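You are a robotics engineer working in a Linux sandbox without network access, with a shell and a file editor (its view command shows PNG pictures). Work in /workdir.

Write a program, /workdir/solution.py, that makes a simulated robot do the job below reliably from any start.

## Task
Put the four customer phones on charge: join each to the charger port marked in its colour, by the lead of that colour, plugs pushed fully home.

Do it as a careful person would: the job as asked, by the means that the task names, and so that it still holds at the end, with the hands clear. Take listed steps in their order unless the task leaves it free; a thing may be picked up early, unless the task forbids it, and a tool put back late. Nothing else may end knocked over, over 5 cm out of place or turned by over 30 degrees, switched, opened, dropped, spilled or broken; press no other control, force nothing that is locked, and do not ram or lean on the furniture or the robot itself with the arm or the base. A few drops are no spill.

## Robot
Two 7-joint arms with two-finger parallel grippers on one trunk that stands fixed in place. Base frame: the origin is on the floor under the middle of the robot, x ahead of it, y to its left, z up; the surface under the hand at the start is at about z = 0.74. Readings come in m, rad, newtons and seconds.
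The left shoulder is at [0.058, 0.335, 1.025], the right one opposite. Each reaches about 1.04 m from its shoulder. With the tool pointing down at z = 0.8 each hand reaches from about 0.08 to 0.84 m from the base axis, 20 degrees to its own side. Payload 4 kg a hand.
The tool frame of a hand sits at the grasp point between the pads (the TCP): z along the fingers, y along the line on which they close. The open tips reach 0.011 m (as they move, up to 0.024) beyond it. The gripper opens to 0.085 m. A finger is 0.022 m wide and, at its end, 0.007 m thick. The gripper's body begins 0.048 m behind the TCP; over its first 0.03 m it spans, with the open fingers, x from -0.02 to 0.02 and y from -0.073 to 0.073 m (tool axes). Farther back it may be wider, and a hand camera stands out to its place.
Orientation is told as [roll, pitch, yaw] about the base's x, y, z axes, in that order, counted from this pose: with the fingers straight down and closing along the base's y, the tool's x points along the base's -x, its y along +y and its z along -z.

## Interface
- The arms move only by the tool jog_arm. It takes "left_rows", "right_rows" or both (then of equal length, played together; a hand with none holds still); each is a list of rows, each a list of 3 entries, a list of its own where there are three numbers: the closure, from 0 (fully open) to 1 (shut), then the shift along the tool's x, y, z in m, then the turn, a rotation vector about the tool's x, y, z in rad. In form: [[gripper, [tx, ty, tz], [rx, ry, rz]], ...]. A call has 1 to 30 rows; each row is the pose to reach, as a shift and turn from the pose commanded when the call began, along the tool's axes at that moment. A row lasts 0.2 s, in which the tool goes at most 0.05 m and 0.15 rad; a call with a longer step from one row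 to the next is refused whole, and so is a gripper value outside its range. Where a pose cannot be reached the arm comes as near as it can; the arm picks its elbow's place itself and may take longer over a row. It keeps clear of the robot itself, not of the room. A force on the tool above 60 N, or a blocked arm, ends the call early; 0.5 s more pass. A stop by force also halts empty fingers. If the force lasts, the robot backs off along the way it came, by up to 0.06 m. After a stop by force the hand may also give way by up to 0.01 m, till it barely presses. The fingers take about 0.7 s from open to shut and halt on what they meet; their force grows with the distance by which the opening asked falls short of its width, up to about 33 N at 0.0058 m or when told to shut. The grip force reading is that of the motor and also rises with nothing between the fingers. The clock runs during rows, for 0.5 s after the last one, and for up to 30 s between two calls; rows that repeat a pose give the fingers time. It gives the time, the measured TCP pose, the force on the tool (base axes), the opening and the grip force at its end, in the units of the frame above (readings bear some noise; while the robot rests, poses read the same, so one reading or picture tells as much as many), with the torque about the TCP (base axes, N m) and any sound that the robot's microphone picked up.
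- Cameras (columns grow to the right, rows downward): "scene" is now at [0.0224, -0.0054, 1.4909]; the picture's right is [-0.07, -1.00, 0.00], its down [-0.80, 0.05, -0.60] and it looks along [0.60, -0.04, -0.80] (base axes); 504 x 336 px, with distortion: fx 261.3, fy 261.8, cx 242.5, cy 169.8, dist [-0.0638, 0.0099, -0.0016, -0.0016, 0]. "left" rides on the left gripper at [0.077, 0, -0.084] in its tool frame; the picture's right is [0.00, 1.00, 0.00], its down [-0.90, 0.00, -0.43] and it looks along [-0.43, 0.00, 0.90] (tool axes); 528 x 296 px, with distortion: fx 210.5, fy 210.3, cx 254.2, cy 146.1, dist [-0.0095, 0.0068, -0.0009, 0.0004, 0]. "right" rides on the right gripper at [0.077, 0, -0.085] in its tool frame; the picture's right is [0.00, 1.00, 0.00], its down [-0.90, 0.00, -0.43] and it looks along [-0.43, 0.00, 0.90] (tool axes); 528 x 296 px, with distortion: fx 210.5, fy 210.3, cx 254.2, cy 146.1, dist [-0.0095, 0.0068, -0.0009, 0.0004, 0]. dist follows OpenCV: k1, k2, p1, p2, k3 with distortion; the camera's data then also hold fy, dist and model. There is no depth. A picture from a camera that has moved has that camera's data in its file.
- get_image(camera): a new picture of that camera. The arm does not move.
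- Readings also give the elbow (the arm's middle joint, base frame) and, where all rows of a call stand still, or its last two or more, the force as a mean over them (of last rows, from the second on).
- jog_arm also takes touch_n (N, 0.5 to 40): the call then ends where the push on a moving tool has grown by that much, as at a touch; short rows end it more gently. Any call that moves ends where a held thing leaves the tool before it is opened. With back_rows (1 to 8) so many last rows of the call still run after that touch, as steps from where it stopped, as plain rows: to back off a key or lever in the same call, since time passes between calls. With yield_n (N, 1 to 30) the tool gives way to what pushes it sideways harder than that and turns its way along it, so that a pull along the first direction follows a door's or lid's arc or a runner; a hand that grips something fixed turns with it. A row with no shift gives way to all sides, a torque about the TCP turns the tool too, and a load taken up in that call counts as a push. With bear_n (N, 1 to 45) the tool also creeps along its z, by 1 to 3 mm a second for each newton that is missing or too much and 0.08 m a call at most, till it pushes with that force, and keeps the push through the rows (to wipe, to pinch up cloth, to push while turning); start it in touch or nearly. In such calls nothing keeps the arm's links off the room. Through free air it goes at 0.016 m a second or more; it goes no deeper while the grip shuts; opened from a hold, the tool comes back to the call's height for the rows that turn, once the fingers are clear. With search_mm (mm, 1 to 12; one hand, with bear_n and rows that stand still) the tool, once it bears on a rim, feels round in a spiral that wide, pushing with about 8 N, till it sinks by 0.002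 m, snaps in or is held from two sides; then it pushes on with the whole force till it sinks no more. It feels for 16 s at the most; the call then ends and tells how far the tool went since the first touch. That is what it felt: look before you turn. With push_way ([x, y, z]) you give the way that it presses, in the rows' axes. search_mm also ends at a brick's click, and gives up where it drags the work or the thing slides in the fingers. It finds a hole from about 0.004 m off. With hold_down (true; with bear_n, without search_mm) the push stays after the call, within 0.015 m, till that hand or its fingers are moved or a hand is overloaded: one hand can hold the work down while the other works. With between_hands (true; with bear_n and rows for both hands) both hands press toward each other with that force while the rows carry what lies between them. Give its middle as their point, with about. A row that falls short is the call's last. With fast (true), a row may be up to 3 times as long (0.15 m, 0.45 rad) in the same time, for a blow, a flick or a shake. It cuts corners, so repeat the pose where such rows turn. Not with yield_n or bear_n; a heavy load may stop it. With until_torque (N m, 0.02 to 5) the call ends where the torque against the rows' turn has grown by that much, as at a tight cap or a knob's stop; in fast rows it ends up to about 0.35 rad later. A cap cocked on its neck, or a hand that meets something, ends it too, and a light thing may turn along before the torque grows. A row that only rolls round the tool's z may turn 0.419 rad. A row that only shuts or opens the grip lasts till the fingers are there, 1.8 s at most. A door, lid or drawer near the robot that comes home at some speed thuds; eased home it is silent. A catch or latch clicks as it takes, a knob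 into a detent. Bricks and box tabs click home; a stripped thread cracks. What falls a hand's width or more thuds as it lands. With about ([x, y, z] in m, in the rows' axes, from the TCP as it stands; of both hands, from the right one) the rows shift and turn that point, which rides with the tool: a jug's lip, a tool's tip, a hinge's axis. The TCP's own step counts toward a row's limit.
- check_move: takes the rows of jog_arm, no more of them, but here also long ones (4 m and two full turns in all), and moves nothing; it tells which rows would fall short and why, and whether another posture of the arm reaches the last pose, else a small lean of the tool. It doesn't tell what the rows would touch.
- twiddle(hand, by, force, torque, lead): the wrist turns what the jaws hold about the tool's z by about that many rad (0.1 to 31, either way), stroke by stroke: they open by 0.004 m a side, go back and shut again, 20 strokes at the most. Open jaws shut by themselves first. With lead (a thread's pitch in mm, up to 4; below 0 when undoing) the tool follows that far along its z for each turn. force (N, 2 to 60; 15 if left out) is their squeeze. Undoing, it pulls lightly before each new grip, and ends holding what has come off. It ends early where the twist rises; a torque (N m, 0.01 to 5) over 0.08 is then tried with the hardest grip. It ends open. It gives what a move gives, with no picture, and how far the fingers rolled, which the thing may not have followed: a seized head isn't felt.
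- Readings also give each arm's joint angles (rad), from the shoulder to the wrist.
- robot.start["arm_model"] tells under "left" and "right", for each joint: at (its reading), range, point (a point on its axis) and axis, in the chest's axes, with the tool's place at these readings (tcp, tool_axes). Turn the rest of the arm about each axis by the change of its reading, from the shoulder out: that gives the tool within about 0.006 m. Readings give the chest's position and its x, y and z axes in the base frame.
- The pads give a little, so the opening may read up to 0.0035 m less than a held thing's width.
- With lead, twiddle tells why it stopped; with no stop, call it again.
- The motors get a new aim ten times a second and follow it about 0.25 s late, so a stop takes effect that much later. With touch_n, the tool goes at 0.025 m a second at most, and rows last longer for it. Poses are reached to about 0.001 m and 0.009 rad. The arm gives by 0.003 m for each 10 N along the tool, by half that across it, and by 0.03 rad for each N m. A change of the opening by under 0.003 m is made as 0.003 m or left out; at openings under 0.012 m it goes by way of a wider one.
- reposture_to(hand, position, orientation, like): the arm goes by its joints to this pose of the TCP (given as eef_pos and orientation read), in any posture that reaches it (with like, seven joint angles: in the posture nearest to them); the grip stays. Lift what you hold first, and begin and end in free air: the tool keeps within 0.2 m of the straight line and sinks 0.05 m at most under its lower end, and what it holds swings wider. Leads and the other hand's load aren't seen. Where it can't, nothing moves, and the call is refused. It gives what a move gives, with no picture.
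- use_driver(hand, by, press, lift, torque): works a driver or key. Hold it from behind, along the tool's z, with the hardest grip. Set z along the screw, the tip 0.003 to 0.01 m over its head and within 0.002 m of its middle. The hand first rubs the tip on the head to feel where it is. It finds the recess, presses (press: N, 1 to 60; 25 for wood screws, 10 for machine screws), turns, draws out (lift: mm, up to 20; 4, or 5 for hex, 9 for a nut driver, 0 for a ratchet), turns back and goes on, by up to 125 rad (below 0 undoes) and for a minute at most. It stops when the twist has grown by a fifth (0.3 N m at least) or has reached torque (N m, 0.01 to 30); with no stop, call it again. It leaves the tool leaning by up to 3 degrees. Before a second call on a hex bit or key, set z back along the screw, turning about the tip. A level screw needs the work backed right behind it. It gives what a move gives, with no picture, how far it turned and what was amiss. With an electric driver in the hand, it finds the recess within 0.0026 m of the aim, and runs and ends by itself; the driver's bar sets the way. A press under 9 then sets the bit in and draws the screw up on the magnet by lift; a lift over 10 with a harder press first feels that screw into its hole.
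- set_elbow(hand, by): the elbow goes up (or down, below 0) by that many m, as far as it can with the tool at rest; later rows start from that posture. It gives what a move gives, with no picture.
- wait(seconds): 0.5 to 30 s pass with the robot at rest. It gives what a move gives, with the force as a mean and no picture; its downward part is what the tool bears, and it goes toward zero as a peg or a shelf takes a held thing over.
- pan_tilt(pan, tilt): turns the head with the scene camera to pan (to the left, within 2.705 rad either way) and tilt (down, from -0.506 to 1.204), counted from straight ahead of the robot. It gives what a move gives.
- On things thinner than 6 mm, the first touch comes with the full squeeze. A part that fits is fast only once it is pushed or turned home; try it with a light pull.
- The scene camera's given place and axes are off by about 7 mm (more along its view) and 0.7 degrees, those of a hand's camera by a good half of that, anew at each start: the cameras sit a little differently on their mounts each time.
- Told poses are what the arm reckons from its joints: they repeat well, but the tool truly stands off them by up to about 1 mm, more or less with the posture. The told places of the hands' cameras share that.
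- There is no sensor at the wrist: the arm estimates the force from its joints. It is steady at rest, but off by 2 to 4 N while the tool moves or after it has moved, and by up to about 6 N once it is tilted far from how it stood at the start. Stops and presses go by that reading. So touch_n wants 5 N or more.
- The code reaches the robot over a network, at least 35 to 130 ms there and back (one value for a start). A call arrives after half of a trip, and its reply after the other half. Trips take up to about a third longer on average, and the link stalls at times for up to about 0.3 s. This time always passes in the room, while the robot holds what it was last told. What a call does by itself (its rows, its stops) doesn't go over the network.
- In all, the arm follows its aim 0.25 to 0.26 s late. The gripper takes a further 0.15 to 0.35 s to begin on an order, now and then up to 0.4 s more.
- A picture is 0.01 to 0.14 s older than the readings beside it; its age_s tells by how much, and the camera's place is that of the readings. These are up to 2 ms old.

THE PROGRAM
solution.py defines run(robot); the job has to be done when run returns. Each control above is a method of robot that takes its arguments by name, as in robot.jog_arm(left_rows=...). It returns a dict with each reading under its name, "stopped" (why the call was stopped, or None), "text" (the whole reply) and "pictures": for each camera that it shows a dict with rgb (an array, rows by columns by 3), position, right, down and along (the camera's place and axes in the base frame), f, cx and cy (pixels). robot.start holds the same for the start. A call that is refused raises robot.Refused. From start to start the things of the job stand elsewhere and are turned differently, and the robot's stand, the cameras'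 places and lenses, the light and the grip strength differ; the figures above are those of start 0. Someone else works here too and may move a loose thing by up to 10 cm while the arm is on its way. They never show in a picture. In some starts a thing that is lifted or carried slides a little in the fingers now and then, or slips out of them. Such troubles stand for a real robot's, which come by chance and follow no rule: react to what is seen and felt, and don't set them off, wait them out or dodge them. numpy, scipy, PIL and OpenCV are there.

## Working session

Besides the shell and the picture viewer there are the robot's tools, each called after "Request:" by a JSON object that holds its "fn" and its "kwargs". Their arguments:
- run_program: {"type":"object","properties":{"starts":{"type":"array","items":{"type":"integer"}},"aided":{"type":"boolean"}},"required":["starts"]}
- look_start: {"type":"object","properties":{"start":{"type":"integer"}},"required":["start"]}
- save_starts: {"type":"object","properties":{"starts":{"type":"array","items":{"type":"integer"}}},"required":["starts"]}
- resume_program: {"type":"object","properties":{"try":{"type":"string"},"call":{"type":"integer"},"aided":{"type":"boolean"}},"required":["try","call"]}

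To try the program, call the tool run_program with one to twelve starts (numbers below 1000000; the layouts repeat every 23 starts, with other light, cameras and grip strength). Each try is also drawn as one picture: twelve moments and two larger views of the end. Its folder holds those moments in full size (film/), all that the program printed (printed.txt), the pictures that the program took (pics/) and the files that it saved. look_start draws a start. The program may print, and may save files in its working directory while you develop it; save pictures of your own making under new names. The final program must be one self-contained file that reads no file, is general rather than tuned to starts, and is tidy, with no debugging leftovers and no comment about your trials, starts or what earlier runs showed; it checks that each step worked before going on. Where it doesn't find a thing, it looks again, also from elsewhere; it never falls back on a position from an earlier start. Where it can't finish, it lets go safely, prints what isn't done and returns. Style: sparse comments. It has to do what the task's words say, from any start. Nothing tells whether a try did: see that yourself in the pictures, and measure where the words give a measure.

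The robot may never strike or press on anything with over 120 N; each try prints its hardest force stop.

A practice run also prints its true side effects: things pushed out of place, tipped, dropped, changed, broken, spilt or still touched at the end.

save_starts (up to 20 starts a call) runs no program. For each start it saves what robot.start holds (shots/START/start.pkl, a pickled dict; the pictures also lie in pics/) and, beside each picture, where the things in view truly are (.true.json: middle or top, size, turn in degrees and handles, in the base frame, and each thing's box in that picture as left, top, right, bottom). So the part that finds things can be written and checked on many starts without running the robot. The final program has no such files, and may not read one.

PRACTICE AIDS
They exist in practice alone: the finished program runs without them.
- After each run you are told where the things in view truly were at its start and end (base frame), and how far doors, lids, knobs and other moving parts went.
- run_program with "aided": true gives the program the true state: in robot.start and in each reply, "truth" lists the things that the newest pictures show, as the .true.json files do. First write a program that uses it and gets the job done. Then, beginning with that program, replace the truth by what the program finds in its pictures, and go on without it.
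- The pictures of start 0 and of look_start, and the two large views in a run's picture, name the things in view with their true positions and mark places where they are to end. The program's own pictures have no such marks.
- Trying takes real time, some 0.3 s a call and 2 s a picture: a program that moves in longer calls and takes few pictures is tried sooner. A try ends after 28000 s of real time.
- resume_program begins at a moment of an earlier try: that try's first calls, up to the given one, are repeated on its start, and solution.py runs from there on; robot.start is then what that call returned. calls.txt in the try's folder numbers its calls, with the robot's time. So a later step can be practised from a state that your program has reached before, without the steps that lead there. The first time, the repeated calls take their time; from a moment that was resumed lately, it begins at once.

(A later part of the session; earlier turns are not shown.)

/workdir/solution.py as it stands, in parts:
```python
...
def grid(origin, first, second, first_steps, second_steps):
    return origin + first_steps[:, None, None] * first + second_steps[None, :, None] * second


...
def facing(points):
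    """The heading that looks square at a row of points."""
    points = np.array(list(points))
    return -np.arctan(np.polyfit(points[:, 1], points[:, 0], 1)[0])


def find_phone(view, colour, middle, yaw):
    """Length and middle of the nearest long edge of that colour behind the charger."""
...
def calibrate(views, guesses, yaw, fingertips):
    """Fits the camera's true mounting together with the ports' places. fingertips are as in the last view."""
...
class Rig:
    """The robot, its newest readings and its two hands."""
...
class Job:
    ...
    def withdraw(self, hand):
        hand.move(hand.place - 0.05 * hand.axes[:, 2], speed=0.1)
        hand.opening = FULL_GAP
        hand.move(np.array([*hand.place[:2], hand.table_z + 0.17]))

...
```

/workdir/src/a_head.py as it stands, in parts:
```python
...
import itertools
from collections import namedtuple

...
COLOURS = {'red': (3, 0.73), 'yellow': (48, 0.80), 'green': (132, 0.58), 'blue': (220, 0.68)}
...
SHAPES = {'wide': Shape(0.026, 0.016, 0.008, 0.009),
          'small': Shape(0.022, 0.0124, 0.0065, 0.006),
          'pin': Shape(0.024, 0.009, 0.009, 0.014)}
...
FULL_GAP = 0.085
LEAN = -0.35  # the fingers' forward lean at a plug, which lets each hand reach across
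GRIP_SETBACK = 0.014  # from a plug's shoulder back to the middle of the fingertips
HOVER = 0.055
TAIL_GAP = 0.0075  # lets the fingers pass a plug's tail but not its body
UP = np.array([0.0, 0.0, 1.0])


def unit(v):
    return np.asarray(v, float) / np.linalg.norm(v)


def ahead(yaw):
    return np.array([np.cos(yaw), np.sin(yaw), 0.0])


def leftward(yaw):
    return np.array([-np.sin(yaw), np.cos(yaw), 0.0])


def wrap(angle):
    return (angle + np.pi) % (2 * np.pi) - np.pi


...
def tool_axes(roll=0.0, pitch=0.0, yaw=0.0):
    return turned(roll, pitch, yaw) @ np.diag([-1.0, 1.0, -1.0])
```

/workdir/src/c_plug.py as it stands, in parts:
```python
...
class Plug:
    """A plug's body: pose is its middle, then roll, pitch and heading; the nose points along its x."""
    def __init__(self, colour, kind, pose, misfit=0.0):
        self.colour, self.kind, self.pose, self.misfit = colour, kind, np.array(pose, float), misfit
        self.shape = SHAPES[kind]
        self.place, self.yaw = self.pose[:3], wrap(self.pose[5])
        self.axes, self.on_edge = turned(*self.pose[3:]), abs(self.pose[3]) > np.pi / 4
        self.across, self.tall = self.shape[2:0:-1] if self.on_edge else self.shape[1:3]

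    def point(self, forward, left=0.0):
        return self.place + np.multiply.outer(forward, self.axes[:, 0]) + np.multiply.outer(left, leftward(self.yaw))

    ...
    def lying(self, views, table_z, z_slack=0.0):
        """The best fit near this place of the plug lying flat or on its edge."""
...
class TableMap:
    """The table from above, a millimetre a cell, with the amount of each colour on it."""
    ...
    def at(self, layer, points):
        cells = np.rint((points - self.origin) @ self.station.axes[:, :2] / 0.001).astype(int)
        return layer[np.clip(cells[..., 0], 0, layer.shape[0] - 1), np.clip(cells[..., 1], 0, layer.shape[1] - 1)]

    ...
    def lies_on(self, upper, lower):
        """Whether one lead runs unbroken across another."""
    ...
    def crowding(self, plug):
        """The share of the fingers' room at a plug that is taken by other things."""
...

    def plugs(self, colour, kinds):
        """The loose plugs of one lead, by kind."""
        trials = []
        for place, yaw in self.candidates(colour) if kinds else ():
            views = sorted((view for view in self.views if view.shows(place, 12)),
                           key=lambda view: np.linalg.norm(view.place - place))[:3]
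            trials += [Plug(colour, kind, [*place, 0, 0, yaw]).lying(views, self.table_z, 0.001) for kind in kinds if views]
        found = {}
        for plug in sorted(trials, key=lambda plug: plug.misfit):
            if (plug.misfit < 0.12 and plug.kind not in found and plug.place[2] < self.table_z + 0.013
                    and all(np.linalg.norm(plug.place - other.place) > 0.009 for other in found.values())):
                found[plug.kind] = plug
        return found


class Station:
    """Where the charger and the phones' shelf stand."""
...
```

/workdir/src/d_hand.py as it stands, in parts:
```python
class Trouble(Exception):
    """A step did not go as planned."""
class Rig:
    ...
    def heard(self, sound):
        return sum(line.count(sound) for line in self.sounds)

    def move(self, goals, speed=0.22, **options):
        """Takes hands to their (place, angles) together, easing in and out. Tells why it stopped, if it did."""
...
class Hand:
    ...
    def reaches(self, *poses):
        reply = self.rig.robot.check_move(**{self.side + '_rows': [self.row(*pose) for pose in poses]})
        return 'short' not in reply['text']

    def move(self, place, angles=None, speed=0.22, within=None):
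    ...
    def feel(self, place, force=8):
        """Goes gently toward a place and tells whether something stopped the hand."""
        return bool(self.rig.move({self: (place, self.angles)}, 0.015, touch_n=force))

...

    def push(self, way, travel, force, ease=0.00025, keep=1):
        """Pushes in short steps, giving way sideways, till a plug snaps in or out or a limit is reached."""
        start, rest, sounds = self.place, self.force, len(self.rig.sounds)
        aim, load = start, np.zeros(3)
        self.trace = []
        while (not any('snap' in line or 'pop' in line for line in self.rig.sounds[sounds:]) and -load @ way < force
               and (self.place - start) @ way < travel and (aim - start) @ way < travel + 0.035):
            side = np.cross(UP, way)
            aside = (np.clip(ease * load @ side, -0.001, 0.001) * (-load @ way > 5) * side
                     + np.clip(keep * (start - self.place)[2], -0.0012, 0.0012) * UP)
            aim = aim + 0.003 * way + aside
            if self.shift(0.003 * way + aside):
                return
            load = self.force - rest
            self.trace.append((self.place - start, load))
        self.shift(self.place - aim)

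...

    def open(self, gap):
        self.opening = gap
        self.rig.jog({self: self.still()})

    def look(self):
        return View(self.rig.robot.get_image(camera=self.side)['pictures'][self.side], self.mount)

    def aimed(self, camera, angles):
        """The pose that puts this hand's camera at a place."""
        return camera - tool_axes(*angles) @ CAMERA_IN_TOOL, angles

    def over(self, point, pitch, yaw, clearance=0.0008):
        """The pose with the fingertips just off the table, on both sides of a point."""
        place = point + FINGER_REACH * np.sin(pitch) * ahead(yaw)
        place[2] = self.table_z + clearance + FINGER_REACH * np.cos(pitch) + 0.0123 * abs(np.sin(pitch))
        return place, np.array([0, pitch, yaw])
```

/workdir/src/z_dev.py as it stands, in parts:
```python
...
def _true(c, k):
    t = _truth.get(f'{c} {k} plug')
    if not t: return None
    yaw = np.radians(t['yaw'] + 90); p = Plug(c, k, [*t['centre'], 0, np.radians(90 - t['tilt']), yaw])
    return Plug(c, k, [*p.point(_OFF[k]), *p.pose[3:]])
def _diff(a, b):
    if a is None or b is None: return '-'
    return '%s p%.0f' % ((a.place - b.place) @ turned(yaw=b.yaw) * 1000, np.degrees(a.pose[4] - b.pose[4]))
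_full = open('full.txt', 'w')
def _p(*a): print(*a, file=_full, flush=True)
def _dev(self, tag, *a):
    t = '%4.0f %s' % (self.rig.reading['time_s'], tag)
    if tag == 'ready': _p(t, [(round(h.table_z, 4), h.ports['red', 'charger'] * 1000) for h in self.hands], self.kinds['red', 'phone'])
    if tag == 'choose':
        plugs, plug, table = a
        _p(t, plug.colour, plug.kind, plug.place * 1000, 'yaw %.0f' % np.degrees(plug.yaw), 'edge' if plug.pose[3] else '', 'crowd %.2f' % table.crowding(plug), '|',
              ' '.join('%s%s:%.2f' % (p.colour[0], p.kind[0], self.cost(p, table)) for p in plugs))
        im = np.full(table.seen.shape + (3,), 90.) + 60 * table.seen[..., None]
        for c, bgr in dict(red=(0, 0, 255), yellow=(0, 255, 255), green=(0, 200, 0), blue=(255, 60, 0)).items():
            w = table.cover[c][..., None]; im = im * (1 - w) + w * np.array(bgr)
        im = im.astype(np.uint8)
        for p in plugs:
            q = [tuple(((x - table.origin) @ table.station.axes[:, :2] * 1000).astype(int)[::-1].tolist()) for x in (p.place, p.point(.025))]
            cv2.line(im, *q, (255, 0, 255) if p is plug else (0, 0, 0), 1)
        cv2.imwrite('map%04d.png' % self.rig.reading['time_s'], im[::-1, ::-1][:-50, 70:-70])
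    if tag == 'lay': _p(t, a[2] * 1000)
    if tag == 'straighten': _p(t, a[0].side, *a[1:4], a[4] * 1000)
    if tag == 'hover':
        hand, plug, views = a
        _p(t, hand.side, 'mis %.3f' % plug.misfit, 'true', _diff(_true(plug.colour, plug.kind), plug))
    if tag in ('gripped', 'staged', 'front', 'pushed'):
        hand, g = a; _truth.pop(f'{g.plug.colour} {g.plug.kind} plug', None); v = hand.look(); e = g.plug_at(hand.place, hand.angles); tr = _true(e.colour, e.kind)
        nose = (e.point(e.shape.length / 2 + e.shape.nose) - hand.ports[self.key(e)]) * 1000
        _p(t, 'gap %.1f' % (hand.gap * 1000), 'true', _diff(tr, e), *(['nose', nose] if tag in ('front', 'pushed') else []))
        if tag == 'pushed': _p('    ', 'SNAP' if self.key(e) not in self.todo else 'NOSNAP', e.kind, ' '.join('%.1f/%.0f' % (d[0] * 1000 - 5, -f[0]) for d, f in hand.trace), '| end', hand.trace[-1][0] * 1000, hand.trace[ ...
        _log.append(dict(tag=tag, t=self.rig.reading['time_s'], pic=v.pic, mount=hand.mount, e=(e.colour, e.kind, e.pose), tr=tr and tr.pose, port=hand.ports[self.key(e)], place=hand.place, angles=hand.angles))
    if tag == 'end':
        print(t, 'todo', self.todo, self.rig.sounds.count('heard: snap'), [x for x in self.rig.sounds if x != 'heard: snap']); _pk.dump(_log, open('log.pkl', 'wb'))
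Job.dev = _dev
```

```bash
cd /workdir && cat >> src/z_dev.py <<'E'
_jog = Rig.jog
def _jog2(self, rows, **o):
    import traceback
    n = len(self.sounds); s = _jog(self, rows, **o); h = list(rows)[0]
    if (s and 'touch_n' not in o) or (s and np.linalg.norm(h.force) > 30) or any('snap' not in x for x in self.sounds[n:]):
        _p('%4.0f STOP' % self.reading['time_s'], h.side, h.place * 1000, h.force, 'gap %.1f' % (h.gap * 1000), s, self.sounds[n:], [f.name for f in traceback.extract_stack()[-5:-1]])
    return s
Rig.jog = _jog2
E
sed -i "s/^            ('green', 'wide', 0.*/            ):/" e12.py; cat src/[a-z]_*.py e12.py > solution.py
```

```text
(no output)
```

Request:
{"fn": "run_program", "kwargs": {"starts": [0], "aided": true}}

```text
start 0: the program ran to its end; ended at 338 s after 262 calls; force stops 1, the hardest at 60 N; side effects: none; picture: runs/024_start0/film.png
truly, at the start (base frame, m): green charging lead middle [0.564, 0.187, 0.742]; green wide plug middle [0.633, 0.25, 0.744], turned -64.0 degrees; green small plug middle [0.657, 0.203, 0.743], turned -64.0 degrees; red charging lead middle [0.502, 0.071, 0.742]; red wide plug middle [0.594, 0.081, 0.744], turned -100.0 degrees; red small plug middle [0.586, 0.03, 0.743], turned -100.0 degrees; yellow charging lead middle [0.5, -0.087, 0.742]; yellow wide plug middle [0.563, -0.018, 0.744], turned -59.0 degrees; yellow pin plug middle [0.593, -0.061, 0.744], turned -59.0 degrees; blue charging lead middle [0.494, -0.177, 0.742]; blue wide plug middle [0.588, -0.177, 0.744], turned -106.0 degrees; blue pin plug middle [0.577, -0.228, 0.744], turned -106.0 degrees; inner frame middle [0.485, 0.392, 0.759], turned -90.0 degrees; teal battery middle [0.569, 0.392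, 0.758], turned -90.0 degrees; frame rest middle [0.569, 0.392, 0.75], turned -90.0 degrees; rose gold cover middle [0.651, 0.392, 0.759], turned -90.0 degrees
truly, at the end (base frame, m): green charging lead middle [0.564, 0.187, 0.742]; green wide plug middle [0.633, 0.25, 0.744], turned -64.0 degrees; green small plug middle [0.657, 0.203, 0.743], turned -64.0 degrees; red charging lead middle [0.627, 0.144, 0.749]; red wide plug middle [0.632, 0.058, 0.744], turned 179.0 degrees; red small plug middle [0.708, 0.139, 0.785], turned -83.0 degrees; yellow charging lead middle [0.597, -0.103, 0.781]; yellow wide plug middle [0.646, -0.031, 0.76], turned -89.0 degrees; yellow pin plug middle [0.714, -0.14, 0.798], turned -91.0 degrees; blue charging lead middle [0.494, -0.177, 0.742]; blue wide plug middle [0.588, -0.177, 0.744], turned -106.0 degrees; blue pin plug middle [0.577, -0.228, 0.744], turned -106.0 degrees; red customer phone middle [0.796, 0.141, 0.795], turned -90.0 degrees; blue customer phone middle [0.781, 0.047, 0.797], turned -90.0 degrees; green customer phone middle [0.799, -0.047, 0.795], turned -90.0 degrees; black charger middle [0.487, -0.546, 0.751], turned -96.0 degrees
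truly, parts that move: brown return box left side turns from 90 (shut) to 0 (open) degrees: 0 at the start, 0 to 0 on the way, 0 at the end; brown return box left back ear turns from 90 (shut) to 0 (open) degrees: 0 at the start, 0 to 0 on the way, 0 at the end
```

```bash
cd /workdir && grep -v -E "hover|true .* p-?0$" runs/024_start0/full.txt | cut -c1-330
```

```text
>> yellow wide right -0.35 0.00025 1 behind NOSNAP -2.7/-0 -0.4/2 1.4/5 2.6/9 [7.6 0.2 0.6] [-9.  -2.   3.8]
   play 0.6
   behind ('yellow', 'charger') right felt True [-5.8  0.3 -0.7] gap 7.1 SNAP -5.8/5 -5.6/9 -4.4/13 -0.5/13 [-12.7  -1.    1.4]
   true [0.646, -0.03, 0.758]
>> yellow pin right -0.35 0.00025 1 behind NOSNAP -1.8/-0 1.5/0 4.2/1 5.5/5 8.0/5 9.5/8 [14.5 -0.6  0.1] [-7.5  0.   0.5]
   play 1.6
   behind ('yellow', 'phone') right felt True [-5.5  1.  -0.4] gap 7.7 SNAP -5.0/4 -4.8/10 -4.3/17 -4.0/21 -3.8/26 -3.6/33 -3.5/35 -3.3/36 1.8/35 [-35.1  -1.5   7.9]
   true [0.714, -0.14, 0.798]
>> red wide left -0.35 0.00025 1 squeeze NOSNAP -2.6/-1 0.1/0 1.6/4 2.5/8 [ 7.5 -0.8  0.2] [-8.2  1.4  0.6]
   play 1.0
 275 STOP left [637.2  35.6 782.9] [-1.9 -1.9  2.1] gap 0.0 stopped in row 2 (left hand): the force on the tool passed its limit at 60 N (the readings are from after the stop); the commanded pose is now the measured one [] ['run', 'drive_home', 'push', 'shift']
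   behind ('red', 'charger') left felt True [-7.1 -0.1 -1.8] gap 0.0 NOSNAP -6.4/4 -6.0/8 -5.7/11 -5.1/16 -4.7/20 -4.6/23 [-22.7   2.2  -2. ]
   true [0.64, 0.033, 0.751]
>> red small left -0.35 0.00025 1 squeeze NOSNAP -2.2/-0 0.5/3 1.7/6 [ 6.7 -0.3  0.1] [-6.2 -0.4  1.7]
   play 1.2
   behind ('red', 'phone') left felt False [ 1.9 -0.3  0.4] gap 0.0 NOSNAP 5.0/0 [-0.1  0.2 -0.1]
   true [0.709, 0.139, 0.783]
```

```bash
cd /workdir && cat > src/e_job.py <<'E'
class Grasp:
    """How a plug sits in a hand. A firm grasp is one that can push it home."""

    def __init__(self, plug, place, angles, firm=True):
        self.plug, self.pitch, self.firm = plug, plug.pose[4] - angles[1], firm
        self.offset = (plug.place - place) @ tool_axes(*angles) * [1, 0, 1]
        self.lean, self.height = angles[1], place[2]

    def plug_at(self, place, angles):
        return Plug(self.plug.colour, self.plug.kind,
                    [*place + tool_axes(*angles) @ self.offset, 0, angles[1] + self.pitch, angles[2]])

    def pose_for(self, nose, yaw):
        """The hand's pose that holds the plug level with the tip of its nose at a place."""
        angles = np.array([0, -self.pitch, yaw])
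        body = nose - (self.plug.shape.length / 2 + self.plug.shape.nose) * ahead(yaw)
        return body - tool_axes(*angles) @ self.offset, angles


class Job:
    def __init__(self, robot):
        self.rig = Rig(robot)
        self.hands = self.rig.hands
        self.seated, self.tries = set(), Counter()
        self.station, self.table, self.kinds, self.sides = None, None, {}, {}

    # ---- finding things

    def park(self, *hands):
        goals = {hand: ([0.45, 0.37 * hand.sign, 0.97], [0, LEAN, 0]) for hand in hands}
        if any(np.linalg.norm(hand.place - place) > 0.02 for hand, (place, _) in goals.items()):
            self.rig.move(goals)

    def find_ports_roughly(self):
        for x, y, z, pitch in ((0.58, 0, 0.94, -0.3), (0.55, 0.1, 0.96, -0.4), (0.55, -0.1, 0.96, -0.4),
                               (0.5, 0, 1.0, -0.2), (0.64, 0, 0.98, -0.5)):
            self.rig.move({hand: ([x, y + 0.14 * hand.sign, z], [0, pitch, 0]) for hand in self.hands})
            views = [hand.look() for hand in self.hands]
            rows = [marks for marks in map(find_marks, views) if marks]
            if not rows:
                continue
            marks, guesses = rows[0], {}
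            middle, yaw = np.mean(list(marks.values()), 0), facing(marks.values())
            for colour in COLOURS:
                guesses[colour, 'charger'] = marks[colour] - 0.012 * ahead(yaw) - 0.011 * UP
                length, edge = max((find_phone(view, colour, middle, yaw) for view in views), key=lambda f: f[0])
                if length:
                    guesses[colour, 'phone'] = edge - 0.006 * ahead(yaw)
            if len(guesses) == 8:
                return guesses
        raise Trouble('the charger and the four phones were not found')

    def measure_ports(self, hand, guesses):
        """Looks at the ports from many sides, which also shows how the hand's camera really sits."""
        self.park(*self.hands)
        station, views = Station(guesses), []
        for shift in (0, 0.025, -0.025):
            for back, side, height, pitch, yaw in ((0.11, 0.11, 0.105, -0.7, 0), (0.1, 0.1, 0.11, -0.65, -0.5),
                                                   (0.13, 0.03, 0.09, -0.9, 0), (0.11, -0.1, 0.105, -0.7, 0),
                                                   (0.1, -0.04, 0.11, -0.65, 0.45), (0.11, 0, 0.105, -0.7, 0),
                                                   (0.1, 0.05, 0.135, -0.4, 0)):
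                camera = station.middle + station.axes @ [-back, side * hand.sign + shift, height]
                hand.move(*hand.aimed(camera, [0, pitch, station.yaw + yaw * hand.sign]), within=0.002)
                views.append(hand.look())
            tips = [hand.place + hand.axes @ [0.0079, side * hand.gap / 2, 0.0115] for side in (1, -1)]
            result = calibrate(views, guesses, station.yaw, tips)
            if result and len(result[1]) == 8 and result[3] < 1:
                hand.mount, hand.ports, widths, _ = result
                for colour in COLOURS:
                    self.kinds[colour, 'charger'] = 'wide'
                    self.kinds[colour, 'phone'] = 'small' if widths[colour, 'phone'] > 0.008 else 'pin'
                return
        raise Trouble('the ports could not be made out')

    def survey(self, shift=(0, 0, 0)):
        views = []
        for back, side in ((0.105, 0.15), (0.19, 0.135)):
            goals = {hand: hand.aimed(self.station.middle + [-back, side * hand.sign, 0.25] + shift, [0, -0.05, 0])
                     for hand in self.hands}
            self.rig.move(goals)
            self.rig.move(goals)
            views += [hand.look() for hand in self.hands]
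        self.park(*self.hands)
        self.table = TableMap(views, self.station, np.mean([hand.table_z for hand in self.hands]))

    def feel_table(self, hand):
        self.park(*self.hands)
        spots = grid(self.station.middle, self.station.axes[:, 0], self.station.axes[:, 1],
                     np.arange(-0.17, -0.04, 0.01), np.arange(0.0, 0.22, 0.01) * hand.sign).reshape(-1, 3)
        place, angles = hand.over(spots[np.argmax(self.table.at(self.table.freedom(), spots))], LEAN, 0, 0)
        hand.opening = 0.02
        hand.move(place + 0.06 * UP, angles)
        hand.move(place + 0.012 * UP, angles, 0.1)
        if not hand.feel(place - 0.012 * UP, 6):
            raise Trouble('the table was not felt')
        hand.table_z += hand.place[2] - place[2]
        hand.withdraw()

    def set_up(self):
        guesses = self.find_ports_roughly()
        for hand in self.hands:
            self.measure_ports(hand, guesses)
            guesses = hand.ports
        self.station = Station(guesses)
        self.survey()
        for hand in self.hands:
            self.feel_table(hand)
        self.dev('ready')

    def at_home(self, hand, key):
        kind, yaw = self.kinds[key], self.station.yaw
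        return Plug(key[0], kind, [*hand.ports[key] - SHAPES[kind].length / 2 * ahead(yaw), 0, 0, yaw])

    def free_spot(self, plug, partner):
        """An open place for a plug, on the side of its partner toward which the lead bends by itself."""
        natural = self.sides.get(plug[0], 1) * (1 if plug[1] == 'charger' else -1)
        back, side = np.meshgrid(np.arange(0.075, 0.14, 0.005), np.arange(-0.16, 0.161, 0.005), indexing='ij')
        across = self.station.axes[:, 1]
        spots = grid(self.station.middle + (partner - self.station.middle) @ across * across,
                     -self.station.axes[:, 0], across, back[:, 0], side[0])
        freedom = self.table.freedom(plug[0])
        room = np.minimum(self.table.at(freedom, spots), self.table.at(freedom, spots - 0.025 * self.station.axes[:, 0]) + 0.01)
        worth = (np.minimum(room, 0.035) - 0.4 * np.maximum(0, 0.07 - np.abs(side)) - 0.03 * (natural * side < 0)
                 - 0.08 * np.abs(side) - 0.05 * back - 0.3 * np.maximum(0, np.abs((spots - self.station.middle) @ across) - 0.22))
        best = np.unravel_index(np.argmax(worth), worth.shape)
        return spots[best], worth[best]

    # ---- handling plugs

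    def nearest_hands(self, y):
        return sorted(self.hands, key=lambda hand: -hand.sign * y)

    def plan(self, plug):
        """A hand and a lean to take a plug with, and whether that hand can also put it in."""
        port, yaw, fallback = self.hands[0].ports[plug.key], self.station.yaw, None
        for lean, hand in itertools.product((LEAN, LEAN - 0.2), self.nearest_hands(plug.place[1] + port[1])):
            place, angles = hand.at_plug(plug, lean)
            if hand.reaches((place + HOVER * UP, angles), (place, angles)):
                fallback = fallback or (hand, lean, False)
                if hand.reaches(Grasp(plug, place, angles).pose_for(port + 0.03 * ahead(yaw), yaw)):
                    return hand, lean, True
        for lean, hand in itertools.product((0, -LEAN), self.hands):
            place, angles = hand.at_plug(plug, lean)
            if not fallback and hand.reaches((place + HOVER * UP, angles), (place, angles)):
                fallback = hand, lean, False
        if not fallback:
            raise Trouble(f'the {plug.name} is out of reach')
        return fallback

    def pick(self, hand, plug, lean):
        hand.opening = plug.shape.width + 0.008
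        views = []
        for height, speed in ((0.11, 0.22), (HOVER, 0.12), (0.02, 0.12)):
            place, angles = hand.at_plug(plug, lean)
            hand.move(place + height * UP, angles, speed, within=0.002)
            views.append(hand.look())
            plug = plug.lying(views[-1:], hand.table_z)
            if plug.misfit > 0.25:
                raise Trouble(f'the {plug.name} is not where it was')
        self.dev('hover', hand, plug, views)
        place, angles = hand.at_plug(plug, lean)
        hand.move(place + 0.011 * UP, angles, 0.06, within=0.0008)
        hand.feel(place)
        for _ in range(2):
            hand.open(0)
            if abs(hand.gap - plug.shape.width) < 0.0012 or abs(hand.gap - plug.shape.height) < 0.0012:
                plug = Plug(plug.colour, plug.kind, [*plug.place, np.pi / 2 * (hand.gap < plug.shape.width - 0.003), *plug.pose[4:]])
                grasp = Grasp(plug, hand.place, hand.angles, hand.place[2] < place[2] + 0.0015 and not plug.on_edge)
                self.dev('gripped', hand, grasp)
                return grasp
            hand.open(plug.shape.width + 0.008)
            hand.move(place + 0.003 * UP, angles, 0.03)
        raise Trouble(f'the {plug.name} could not be gripped')

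    def set_down(self, hand, grasp, partner):
        """Lays the held plug in the open, flat and pointing ahead, to be taken anew."""
        spot, _ = self.free_spot(grasp.plug.key, partner)
        goal, angles = hand.over(spot, grasp.lean, self.station.yaw)
        goal[2] = max(goal[2], min(grasp.height, goal[2] + 0.004)) + 0.001
        self.dev('set_down', hand, spot)
        hand.move(np.array([*hand.place[:2], max(hand.place[2], goal[2] + 0.05)]), speed=0.1)
        hand.move(goal + 0.05 * UP, angles, 0.1)
        if grasp.plug.on_edge:
            hand.move(goal + 0.015 * UP, angles + [0.75 * (-1) ** self.tries[grasp.plug.key], 0, 0], 0.1)
        else:
            hand.move(goal + 0.015 * UP, angles, 0.1)
            hand.feel(goal)
        hand.open(grasp.plug.shape.width + 0.012)
        hand.withdraw()

    def lay_out(self, hand, grasp):
        """Lifts the whole lead clear of the others and lowers its free end on to an open place, which it returns."""
        key, yaw = grasp.plug.key, self.station.yaw
        spot, _ = self.free_spot(other_end(key), hand.ports[key])
        above = spot + 0.015 * ahead(yaw) + 0.02 * np.sign((hand.ports[key] - spot) @ leftward(yaw)) * leftward(yaw)
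        nose_up, top = np.array([0, LEAN - 0.7, yaw]), hand.table_z + HANGING_HEIGHT
        self.dev('lay', hand, grasp, spot)
        hand.move(hand.place + 0.04 * UP, speed=0.1)
        hand.move(np.array([np.clip(hand.place[0], above[0] - 0.02, above[0] + 0.02), hand.place[1], top]), nose_up, 0.15)
        hand.move(np.array([*above[:2], top]), nose_up, 0.1)
        hand.move(np.array([*above[:2], top - HANGING_HEIGHT / 2]), nose_up, 0.09)
        return spot

    def insert(self, hand, grasp):
        """Pushes the held plug home and lets go. Otherwise it stays in the hand, clear of the port."""
        plug, yaw = grasp.plug, self.station.yaw
        port, way = hand.ports[plug.key], ahead(yaw)
        hand.move(*grasp.pose_for(port - 0.04 * way + 0.035 * UP, yaw), 0.1)
        for aside, up in np.roll(AIMS, -2 * (self.tries[plug.key] - 1), 0)[:2]:
            hand.move(*grasp.pose_for(port - 0.04 * way, yaw), 0.1)
            front, back = grasp.plug_at(hand.place, hand.angles).ends(hand.look())
            self.dev('staged', hand, grasp, front, back)
            if abs(front) > 0.0025:
                print(f'the {plug.name} has shifted in the fingers')
                return False
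            hand.move(*grasp.pose_for(port - 0.005 * way + aside * leftward(yaw) + up * UP, yaw), 0.06, within=0.0005)
            self.dev('front', hand, grasp)
            home = hand.push(way, plug.shape.nose + 0.009, 32, 'snap')
            self.dev('pushed', hand, grasp, home)
            if home:
                self.seated.add(plug.key)
                hand.open(plug.shape.width + 0.01)
                hand.withdraw()
                self.dev('left', hand, plug.key)
                return True
            hand.move(hand.place - (plug.shape.nose + 0.008) * way, speed=0.03)
        hand.move(*grasp.pose_for(port - 0.04 * way, yaw), 0.1)
        return False

    def unplug(self, hand, key):
        plug, yaw = self.at_home(hand, key), self.station.yaw
        place, angles = hand.at_plug(plug, LEAN)
        hand.opening = plug.shape.width + 0.01
        hand.move(place + 0.08 * UP, angles)
        hand.move(place + 0.015 * UP, angles, 0.08, within=0.0008)
        hand.feel(place)
        hand.open(0)
        if abs(hand.gap - plug.shape.width) > 0.0012:
            raise Trouble(f'the {plug.name} could not be gripped in its port')
        grasp = Grasp(plug, hand.place, hand.angles)
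        if not hand.push(-ahead(yaw), 0.008, 32, 'pop'):
            raise Trouble(f'the {plug.name} did not come out')
        self.seated.discard(key)
        hand.move(*grasp.pose_for(hand.ports[key] - 0.04 * ahead(yaw), yaw), 0.06)
        return grasp

    def connect(self, plug, partner):
        hand, lean, direct = self.plan(plug)
        grasp = self.pick(hand, plug, lean)
        if direct and grasp.firm:
            if other_end(plug.key) in self.seated:
                hand.move(hand.place + 0.075 * UP, speed=0.1)
            else:
                partner = self.lay_out(hand, grasp)
            if self.insert(hand, grasp):
                return
        self.set_down(hand, grasp, partner)

    def begin_again(self, key):
        """Takes out a lead's seated plug so as to lay out anew its other end, which cannot be taken."""
        hand = self.nearest_hands(self.hands[0].ports[key][1])[0]
        grasp = self.unplug(hand, key)
        partner = self.lay_out(hand, grasp)
        self.tries[key] = 1
        if not self.insert(hand, grasp):
            self.set_down(hand, grasp, partner)

    # ---- choosing what to do

    def loose_plugs(self):
        found = {}
        for colour in COLOURS:
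            ends = [(colour, end) for end in ENDS]
            taken = [self.at_home(self.hands[0], key).place for key in ends if key in self.seated]
            plugs = self.table.plugs(colour, [self.kinds[key] for key in ends if key not in self.seated], taken)
            found.update((plug.key, plug) for plug in plugs)
            if len(plugs) == 2 and colour not in self.sides:
                wide, other = (found[key] for key in ends)
                self.sides[colour] = np.sign((wide.place - other.place) @ leftward(wide.yaw))
        return found

    def cost(self, plug):
        cost = 3 * self.table.crowding(plug) + 0.5 * plug.on_edge + 0.4 * self.tries[plug.key]
        if other_end(plug.key) in self.seated:
            return cost
        loose = [colour for colour in COLOURS if not any((colour, end) in self.seated for end in ENDS)]
        room = self.free_spot(other_end(plug.key), self.hands[0].ports[plug.key])[1]
        return (cost + 1.5 + 0.5 * sum(self.table.lies_on(other, plug.colour) for other in loose) - 10 * room
                + 2 * abs(plug.place[1] - self.station.middle[1]) + 0.7 * (plug.kind != 'wide'))

    def step(self):
        for shift in ((0, 0, 0), (-0.03, 0.05, 0.02), (0.03, -0.05, -0.03)):
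            self.survey(shift)
            plugs = self.loose_plugs()
            waiting = [other_end(key) for key in sorted(self.seated) if other_end(key) not in self.seated]
            if plugs and all(key in plugs for key in waiting):
                break
        for key in waiting:
            if key not in plugs or self.tries[key] % 4 == 3:
                self.tries[key] += 1
                self.dev('again', key)
                return self.begin_again(other_end(key))
        if not plugs:
            raise Trouble('no loose plug is in sight')
        plug = min(plugs.values(), key=self.cost)
        self.dev('choose', list(plugs.values()), plug, self.table)
        self.tries[plug.key] += 1
        partner = other_end(plug.key)
        self.connect(plug, plugs[partner].place if partner in plugs else self.hands[0].ports[partner])

    def work(self):
        self.set_up()
        for _ in range(18):
            if len(self.seated) == len(self.kinds):
                break
            try:
                self.step()
            except Trouble as trouble:
                print(trouble)
                for hand in self.hands:
                    if hand.opening < FULL_GAP:
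                        hand.open(0.03)
                        hand.withdraw()
        self.survey()


def run(robot):
    job = Job(robot)
    try:
        job.work()
    except Trouble as trouble:
        print(trouble)
    job.dev('end')


E
python - <<'E'
p='/workdir/src/a_head.py'; s=open(p).read()
s=s.replace("from collections import namedtuple","from collections import Counter, namedtuple")
s=s.replace("TAIL_GAP = 0.0075  # lets the fingers pass a plug's tail but not its body\n","""HANGING_HEIGHT = 0.375
AIMS = 0.001 * np.array([(0, 0), (0, -1), (0, 0), (0, 1), (1, 0), (-1, 0)])  # offsets aside and up, try by try
""")
s=s.replace("\nShape = ","ENDS = ('charger', 'phone')\n\nShape = ")
s=s.replace("def unit(v):","def other_end(key):\n    return key[0], ENDS[key[1] == ENDS[0]]\n\n\ndef unit(v):")
open(p,'w').write(s)

p='/workdir/src/c_plug.py'; s=open(p).read()
s=s.replace("""        self.shape = SHAPES[kind]
""","""        self.shape, self.key, self.name = SHAPES[kind], (colour, ENDS[kind != 'wide']), f'{colour} {kind} plug'
""")
s=s.replace("def plugs(self, colour, kinds):","def plugs(self, colour, kinds, seated):").replace('"""The loose plugs of one lead, by kind."""','"""The loose plugs of one lead, apart from those seated at the given places."""')
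s=s.replace("""                    and all(np.linalg.norm(plug.place - other.place) > 0.009 for other in found.values())):
                found[plug.kind] = plug
        return found
""","""                    and all(np.linalg.norm(plug.place - other.place) > 0.009 for other in found.values())
                    and all(np.linalg.norm(plug.place - place) > 0.018 for place in seated)):
                found[plug.kind] = plug
        return list(found.values())
""")
open(p,'w').write(s)

p='/workdir/src/d_hand.py'; s=open(p).read()
a=s.index("    def push("); b=s.index("    def open(")
s=s[:a]+'''    def push(self, way, travel, force, sound):
        """Pushes in short steps at a steady height, giving way sideways. Tells whether the sound came in time."""
        start, rest, before = self.place, self.force, self.rig.heard(sound)
        aim, load, side = start, np.zeros(3), np.cross(UP, way)
        self.trace = []
        while (self.rig.heard(sound) == before and -load @ way < force
               and (self.place - start) @ way < travel and (aim - start) @ way < travel + 0.035):
            step = (0.003 * way + np.clip((start - self.place)[2], -0.0012, 0.0012) * UP
                    + np.clip(0.00025 * load @ side, -0.001, 0.001) * (-load @ way > 5) * side)
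            aim = aim + step
            if self.shift(step):
                break
            load = self.force - rest
            self.trace.append((self.place - start, load))
        else:
            self.shift(self.place - aim)
        return self.rig.heard(sound) > before

'''+s[b:]
s=s.replace('''    def look(self):''','''    def withdraw(self):
        self.move(self.place - 0.05 * self.axes[:, 2], speed=0.1)
        self.move(np.array([*self.place[:2], self.table_z + 0.17]))
        self.opening = FULL_GAP

    def look(self):''')
s=s.rstrip()+'''

    def at_plug(self, plug, lean):
        """The pose that grips a plug, turned the way that this arm's wrist goes farthest."""
        yaw = wrap(plug.yaw - 1.5 * self.sign) + 1.5 * self.sign
        place, angles = self.over(plug.point(plug.shape.length / 2 - GRIP_SETBACK), lean + plug.pose[4], yaw)
        return place + max(0, plug.place[2] - plug.tall / 2 - self.table_z) * UP, angles


'''
open(p,'w').write(s)

p='/workdir/src/z_dev.py'; s=open(p).read()
s=s.replace("self.cost(p, table)","self.cost(p)")
a=s.index("    if tag == 'straighten'"); b=s.index("    if tag == 'end':")
s=s[:a]+'''    if tag == 'set_down': _p(t, a[0].side, a[1] * 1000)
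    if tag == 'again': _p(t, a[0])
    if tag == 'hover':
        hand, plug, views = a; tr = _true(plug.colour, plug.kind)
        _p(t, hand.side, 'mis %.3f' % plug.misfit, 'edge' if plug.on_edge else '', 'true', _diff(tr, plug))
        _log.append(dict(tag=tag, t=self.rig.reading['time_s'], pics=[v.pic for v in views], mount=hand.mount, e=(plug.colour, plug.kind, plug.pose), tr=tr and tr.pose, raw=_truth.get(plug.name), table_z=hand.table_z))
    if tag == 'left':
        hand, key = a; e = self.at_home(hand, key); v = hand.look(); tr = _true(e.colour, e.kind)
        _log.append(dict(tag=tag, t=self.rig.reading['time_s'], pic=v.pic, mount=hand.mount, e=(e.colour, e.kind, e.pose), tr=tr and tr.pose))
    if tag in ('gripped', 'staged', 'front', 'pushed'):
        hand, g = a[:2]; _truth.pop(g.plug.name, None); v = hand.look(); e = g.plug_at(hand.place, hand.angles); tr = _true(e.colour, e.kind)
        nose = (e.point(e.shape.length / 2 + e.shape.nose) - hand.ports[e.key]) * 1000
        _p(t, 'gap %.1f' % (hand.gap * 1000), 'true', _diff(tr, e), *(['nose', nose] if tag in ('front', 'pushed') else ['ends', e.ends(v) * 1000, '' if g.firm else 'LOOSE']))
        if tag == 'pushed' and hand.trace: _p('    ', 'SNAP' if a[2] else 'NOSNAP', e.kind, hand.side, ' '.join('%.1f/%.0f' % (d[0] * 1000 - 5, -f[0]) for d, f in hand.trace), '| end', hand.trace[-1][0] * 1000, hand.trace[-1][1])
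        _log.append(dict(tag=tag, t=self.rig.reading['time_s'], pic=v.pic, mount=hand.mount, e=(e.colour, e.kind, e.pose), tr=tr and tr.pose, port=hand.ports[e.key], place=hand.place, angles=hand.angles))
'''+s[b:]
s=s.replace("print(t, 'todo', self.todo,","print(t, 'todo', set(self.kinds) - self.seated, 'tries', sum(self.tries.values()),")
s=s.replace("_full = open(","import builtins as _b\ndef print(*a, **k):\n    _b.print(*a, **k)\n    if not k: _b.print('  !!', *a, file=_full, flush=True)\n_full = open(")
open(p,'w').write(s)
E
cat src/[a-z]_*.py > solution.py; python -m pyflakes solution.py 2>&1 | head; python -c "import ast;ast.parse(open('solution.py').read())"
```

```text
python3.13: No module named pyflakes
```

Request:
{"fn": "run_program", "kwargs": {"starts": [0,2,3,4,5,7], "aided": true}}

```text
start 0: the program ran to its end; ended at 485 s after 422 calls; force stops 0; side effects: none; picture: runs/025_start0/film.png
truly, at the start (base frame, m): green charging lead middle [0.564, 0.187, 0.742]; green wide plug middle [0.633, 0.25, 0.744], turned -64.0 degrees; green small plug middle [0.657, 0.203, 0.743], turned -64.0 degrees; red charging lead middle [0.502, 0.071, 0.742]; red wide plug middle [0.594, 0.081, 0.744], turned -100.0 degrees; red small plug middle [0.586, 0.03, 0.743], turned -100.0 degrees; yellow charging lead middle [0.5, -0.087, 0.742]; yellow wide plug middle [0.563, -0.018, 0.744], turned -59.0 degrees; yellow pin plug middle [0.593, -0.061, 0.744], turned -59.0 degrees; blue charging lead middle [0.494, -0.177, 0.742]; blue wide plug middle [0.588, -0.177, 0.744], turned -106.0 degrees; blue pin plug middle [0.577, -0.228, 0.744], turned -106.0 degrees; inner frame middle [0.485, 0.392, 0.759], turned -90.0 degrees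; teal battery middle [0.569, 0.392, 0.758], turned -90.0 degrees; frame rest middle [0.569, 0.392, 0.75], turned -90.0 degrees; rose gold cover middle [0.651, 0.392, 0.759], turned -90.0 degrees
truly, at the end (base frame, m): green charging lead middle [0.601, -0.078, 0.791]; green wide plug middle [0.646, -0.094, 0.759], turned -90.0 degrees; green small plug middle [0.712, -0.047, 0.794], turned -90.0 degrees; red charging lead middle [0.609, 0.105, 0.771]; red wide plug middle [0.646, 0.031, 0.759], turned -90.0 degrees; red small plug middle [0.711, 0.141, 0.794], turned -90.0 degrees; yellow charging lead middle [0.6, -0.106, 0.762]; yellow wide plug middle [0.646, -0.031, 0.758], turned -89.0 degrees; yellow pin plug middle [0.714, -0.141, 0.798], turned -90.0 degrees; blue charging lead middle [0.6, 0.045, 0.764]; blue wide plug middle [0.646, 0.094, 0.759], turned -90.0 degrees; blue pin plug middle [0.714, 0.047, 0.797], turned -89.0 degrees; inner frame middle [0.485, 0.392, 0.759], turned -90.0 degrees; teal battery middle [0.569, 0.392, 0.758], turned -90.0 degrees; frame rest middle [0.569, 0.392, 0.75], turned -90.0 degrees; shield can middle [0.467, 0.546, 0.757], turned -90.0 degrees
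truly, parts that move: brown return box left side turns from 90 (shut) to 0 (open) degrees: 0 at the start, 0 to 0 on the way, 0 at the end; brown return box left back ear turns from 90 (shut) to 0 (open) degrees: 0 at the start, 0 to 0 on the way, 0 at the end
 485 end todo set() tries 8 8 []

start 2: the program ran to its end; ended at 590 s after 489 calls; force stops 0; side effects: none; picture: runs/025_start2/film.png
truly, at the start (base frame, m): green charging lead middle [0.552, 0.225, 0.742]; green wide plug middle [0.645, 0.215, 0.744], turned -112.0 degrees; green small plug middle [0.626, 0.166, 0.743], turned -112.0 degrees; red charging lead middle [0.504, 0.069, 0.742]; red wide plug middle [0.588, 0.107, 0.744], turned -81.0 degrees; red small plug middle [0.597, 0.056, 0.743], turned -81.0 degrees; yellow charging lead middle [0.509, -0.041, 0.742]; yellow wide plug middle [0.596, -0.008, 0.744], turned -85.0 degrees; yellow pin plug middle [0.604, -0.06, 0.744], turned -85.0 degrees; blue charging lead middle [0.518, -0.21, 0.742]; blue wide plug middle [0.595, -0.157, 0.744], turned -72.0 degrees; blue pin plug middle [0.615, -0.205, 0.744], turned -72.0 degrees; inner frame middle [0.485, 0.392, 0.759], turned -90.0 degrees; teal battery middle [0.569, 0.392, 0.758], turned -90.0 degrees; frame rest middle [0.569, 0.392, 0.75], turned -90.0 degrees; rose gold cover middle [0.651, 0.392, 0.759], turned -90.0 degrees
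truly, at the end (base frame, m): green charging lead middle [0.606, -0.096, 0.771]; green wide plug middle [0.646, -0.094, 0.758], turned -91.0 degrees; green small plug middle [0.711, -0.047, 0.793], turned -90.0 degrees; red charging lead middle [0.61, 0.105, 0.771]; red wide plug middle [0.646, 0.031, 0.759], turned -90.0 degrees; red small plug middle [0.712, 0.141, 0.794], turned -89.0 degrees; yellow charging lead middle [0.6, -0.106, 0.762]; yellow wide plug middle [0.646, -0.031, 0.758], turned -89.0 degrees; yellow pin plug middle [0.714, -0.141, 0.798], turned -90.0 degrees; blue charging lead middle [0.6, 0.045, 0.763]; blue wide plug middle [0.646, 0.094, 0.759], turned -90.0 degrees; blue pin plug middle [0.714, 0.047, 0.797], turned -90.0 degrees; inner frame middle [0.485, 0.392, 0.759], turned -90.0 degrees; teal battery middle [0.569, 0.392, 0.758], turned -90.0 degrees; frame rest middle [0.569, 0.392, 0.75], turned -90.0 degrees; shield can middle [0.467, 0.546, 0.757], turned -90.0 degrees
truly, parts that move: brown return box left side turns from 90 (shut) to 0 (open) degrees: 0 at the start, 0 to 0 on the way, 0 at the end; brown return box left back ear turns from 90 (shut) to 0 (open) degrees: 0 at the start, 0 to 0 on the way, 0 at the end
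the yellow wide plug has shifted in the fingers
the right hand was stopped: stopped in row 7 (right hand): the held thing left the tool; the commanded pose is now the measured one
 590 end todo set() tries 10 8 []

start 3: the program ran to its end; ended at 697 s after 588 calls; force stops 0; side effects: none; picture: runs/025_start3/film.png
truly, at the start (base frame, m): green charging lead middle [0.502, 0.183, 0.742]; green wide plug middle [0.594, 0.17, 0.744], turned -114.0 degrees; green small plug middle [0.574, 0.122, 0.743], turned -114.0 degrees; red charging lead middle [0.493, 0.021, 0.742]; red wide plug middle [0.575, 0.065, 0.744], turned -78.0 degrees; red small plug middle [0.586, 0.015, 0.743], turned -78.0 degrees; yellow charging lead middle [0.471, -0.087, 0.742]; yellow wide plug middle [0.563, -0.054, 0.744], turned -77.0 degrees; yellow pin plug middle [0.56, -0.087, 0.744], turned -72.0 degrees; blue charging lead middle [0.527, -0.163, 0.742]; blue wide plug middle [0.617, -0.14, 0.744], turned -88.0 degrees; blue pin plug middle [0.621, -0.191, 0.744], turned -92.0 degrees; inner frame middle [0.485, 0.392, 0.759], turned -90.0 degrees; teal battery middle [0.569, 0.392, 0.758], turned -90.0 degrees; frame rest middle [0.569, 0.392, 0.75], turned -90.0 degrees; red customer phone middle [0.796, 0.141, 0.795], turned -90.0 degrees
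truly, at the end (base frame, m): green charging lead middle [0.6, -0.07, 0.795]; green wide plug middle [0.646, -0.094, 0.759], turned -91.0 degrees; green small plug middle [0.712, -0.046, 0.795], turned -90.0 degrees; red charging lead middle [0.609, 0.106, 0.771]; red wide plug middle [0.646, 0.032, 0.759], turned -93.0 degrees; red small plug middle [0.712, 0.141, 0.794], turned -90.0 degrees; yellow charging lead middle [0.6, -0.105, 0.763]; yellow wide plug middle [0.646, -0.031, 0.759], turned -90.0 degrees; yellow pin plug middle [0.714, -0.14, 0.798], turned -90.0 degrees; blue charging lead middle [0.6, 0.045, 0.764]; blue wide plug middle [0.646, 0.094, 0.759], turned -90.0 degrees; blue pin plug middle [0.714, 0.047, 0.797], turned -90.0 degrees; inner frame middle [0.485, 0.392, 0.759], turned -90.0 degrees; teal battery middle [0.569, 0.392, 0.758], turned -90.0 degrees; frame rest middle [0.569, 0.392, 0.75], turned -90.0 degrees; shield can middle [0.467, 0.546, 0.757], turned -90.0 degrees
truly, parts that move: brown return box left side turns from 90 (shut) to 0 (open) degrees: 0 at the start, 0 to 0 on the way, 0 at the end; brown return box left back ear turns from 90 (shut) to 0 (open) degrees: 0 at the start, 0 to 0 on the way, 0 at the end
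the yellow wide plug has shifted in the fingers
the red small plug could not be gripped
the red small plug could not be gripped
 697 end todo set() tries 13 9 ['heard: pop']

start 4: the program ran to its end; ended at 575 s after 455 calls; force stops 0; side effects: none; picture: runs/025_start4/film.png
truly, at the start (base frame, m): green charging lead middle [0.596, 0.121, 0.742]; green wide plug middle [0.671, 0.178, 0.744], turned -69.0 degrees; green small plug middle [0.69, 0.129, 0.743], turned -69.0 degrees; red charging lead middle [0.539, -0.048, 0.742]; red wide plug middle [0.6, 0.022, 0.744], turned -57.0 degrees; red small plug middle [0.629, -0.021, 0.743], turned -57.0 degrees; yellow charging lead middle [0.498, -0.083, 0.743]; yellow wide plug middle [0.59, -0.068, 0.745], turned -98.0 degrees; yellow pin plug middle [0.587, -0.121, 0.744], turned -98.0 degrees; blue charging lead middle [0.531, -0.227, 0.742]; blue wide plug middle [0.625, -0.221, 0.744], turned -102.0 degrees; blue pin plug middle [0.617, -0.272, 0.744], turned -102.0 degrees; inner frame middle [0.485, 0.342, 0.759], turned -90.0 degrees; teal battery middle [0.569, 0.342, 0.758], turned -90.0 degrees; frame rest middle [0.569, 0.342, 0.75], turned -90.0 degrees; rose gold cover middle [0.651, 0.342, 0.759], turned -90.0 degrees
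truly, at the end (base frame, m): green charging lead middle [0.6, -0.127, 0.788]; green wide plug middle [0.646, -0.144, 0.759], turned -90.0 degrees; green small plug middle [0.71, -0.097, 0.793], turned -90.0 degrees; red charging lead middle [0.61, 0.055, 0.769]; red wide plug middle [0.646, -0.019, 0.759], turned -91.0 degrees; red small plug middle [0.711, 0.091, 0.794], turned -89.0 degrees; yellow charging lead middle [0.6, -0.156, 0.762]; yellow wide plug middle [0.646, -0.081, 0.759], turned -90.0 degrees; yellow pin plug middle [0.714, -0.191, 0.798], turned -90.0 degrees; blue charging lead middle [0.6, -0.005, 0.765]; blue wide plug middle [0.646, 0.044, 0.759], turned -90.0 degrees; blue pin plug middle [0.714, -0.003, 0.797], turned -90.0 degrees; inner frame middle [0.485, 0.342, 0.759], turned -90.0 degrees; teal battery middle [0.569, 0.342, 0.758], turned -90.0 degrees; shield can middle [0.467, 0.496, 0.757], turned -90.0 degrees; yellow sim card middle [0.511, 0.496, 0.756], turned -90.0 degrees
 575 end todo set() tries 9 8 []

start 5: the program ran to its end; ended at 917 s after 739 calls; force stops 0; side effects: none; picture: runs/025_start5/film.png
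truly, at the start (base frame, m): green charging lead middle [0.414, 0.038, 0.742]; green wide plug middle [0.505, 0.06, 0.744], turned -92.0 degrees; green small plug middle [0.503, 0.008, 0.743], turned -92.0 degrees; red charging lead middle [0.527, -0.053, 0.742]; red wide plug middle [0.596, 0.009, 0.744], turned -64.0 degrees; red small plug middle [0.62, -0.037, 0.743], turned -64.0 degrees; yellow charging lead middle [0.47, -0.109, 0.743]; yellow wide plug middle [0.563, -0.123, 0.745], turned -114.0 degrees; yellow pin plug middle [0.544, -0.171, 0.744], turned -115.0 degrees; blue charging lead middle [0.443, -0.226, 0.742]; blue wide plug middle [0.535, -0.211, 0.744], turned -97.0 degrees; blue pin plug middle [0.532, -0.263, 0.744], turned -97.0 degrees; inner frame middle [0.485, 0.292, 0.759], turned -90.0 degrees; yellow customer phone middle [0.783, -0.241, 0.798], turned -90.0 degrees; black charger middle [0.487, -0.646, 0.751], turned -96.0 degrees; teal battery middle [0.569, 0.292, 0.758], turned -90.0 degrees
truly, at the end (base frame, m): green charging lead middle [0.603, -0.189, 0.773]; green wide plug middle [0.646, -0.194, 0.759], turned -91.0 degrees; green small plug middle [0.711, -0.147, 0.794], turned -88.0 degrees; red charging lead middle [0.579, 0.046, 0.765]; red wide plug middle [0.576, 0.113, 0.748], turned -92.0 degrees; red small plug middle [0.711, 0.041, 0.794], turned -89.0 degrees; yellow charging lead middle [0.6, -0.203, 0.763]; yellow wide plug middle [0.646, -0.131, 0.759], turned -90.0 degrees; yellow pin plug middle [0.714, -0.241, 0.798], turned -90.0 degrees; blue charging lead middle [0.521, -0.013, 0.745]; blue wide plug middle [0.645, -0.007, 0.758], turned -87.0 degrees; blue pin plug middle [0.549, -0.004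, 0.75], turned -47.0 degrees; shield can middle [0.467, 0.446, 0.757], turned -90.0 degrees; inner frame middle [0.485, 0.292, 0.759], turned -90.0 degrees; yellow sim card middle [0.511, 0.446, 0.756], turned -90.0 degrees; small parts rest middle [0.489, 0.47, 0.748], turned -90.0 degrees
the yellow wide plug has shifted in the fingers
the yellow wide plug has shifted in the fingers
the red small plug is out of reach
the red small plug is out of reach
the red small plug is out of reach
the right hand was stopped: stopped in row 13 (right hand): the held thing left the tool; the commanded pose is now the measured one
the red wide plug has shifted in the fingers
 917 end todo {('red', 'charger')} tries 18 8 ['heard: pop', 'heard: thud, thud']

start 7: the program ran to its end; ended at 563 s after 472 calls; force stops 0; side effects: none; picture: runs/025_start7/film.png
truly, at the start (base frame, m): green charging lead middle [0.517, 0.167, 0.742]; green wide plug middle [0.591, 0.224, 0.744], turned -69.0 degrees; green small plug middle [0.61, 0.175, 0.743], turned -69.0 degrees; red charging lead middle [0.471, 0.111, 0.743]; red wide plug middle [0.563, 0.131, 0.745], turned -92.0 degrees; red small plug middle [0.559, 0.08, 0.743], turned -94.0 degrees; yellow charging lead middle [0.501, 0.006, 0.742]; yellow wide plug middle [0.591, 0.032, 0.744], turned -90.0 degrees; yellow pin plug middle [0.594, -0.02, 0.744], turned -90.0 degrees; blue charging lead middle [0.537, -0.196, 0.742]; blue wide plug middle [0.607, -0.134, 0.744], turned -64.0 degrees; blue pin plug middle [0.633, -0.179, 0.744], turned -64.0 degrees; inner frame middle [0.485, 0.442, 0.759], turned -90.0 degrees; teal battery middle [0.569, 0.442, 0.758], turned -90.0 degrees; frame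 rest middle [0.569, 0.442, 0.75], turned -90.0 degrees; rose gold cover middle [0.651, 0.442, 0.759], turned -90.0 degrees
truly, at the end (base frame, m): green charging lead middle [0.603, -0.001, 0.785]; green wide plug middle [0.646, -0.044, 0.759], turned -90.0 degrees; green small plug middle [0.711, 0.004, 0.794], turned -90.0 degrees; red charging lead middle [0.61, 0.156, 0.771]; red wide plug middle [0.646, 0.081, 0.759], turned -91.0 degrees; red small plug middle [0.711, 0.191, 0.795], turned -89.0 degrees; yellow charging lead middle [0.6, -0.056, 0.763]; yellow wide plug middle [0.646, 0.019, 0.759], turned -89.0 degrees; yellow pin plug middle [0.714, -0.09, 0.798], turned -90.0 degrees; blue charging lead middle [0.599, 0.095, 0.765]; blue wide plug middle [0.646, 0.144, 0.759], turned -90.0 degrees; blue pin plug middle [0.714, 0.097, 0.797], turned -90.0 degrees; inner frame middle [0.485, 0.442, 0.759], turned -90.0 degrees; teal battery middle [0.569, 0.442, 0.758], turned -90.0 degrees; black charger middle [0.487, -0.496, 0.751], turned -96.0 degrees; frame rest middle [0.569, 0.442, 0.75], turned -90.0 degrees
truly, parts that move: brown return box left side turns from 90 (shut) to 0 (open) degrees: 0 at the start, 0 to 0 on the way, 0 at the end; brown return box left back ear turns from 90 (shut) to 0 (open) degrees: 0 at the start, 0 to 0 on the way, 0 at the end
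the left hand was stopped: stopped in row 6 (left hand): the held thing left the tool; the commanded pose is now the measured one
the left hand was stopped: stopped in row 6 (left hand): the held thing left the tool; the commanded pose is now the measured one
 563 end todo set() tries 10 8 ['heard: thud', 'heard: thud']
```

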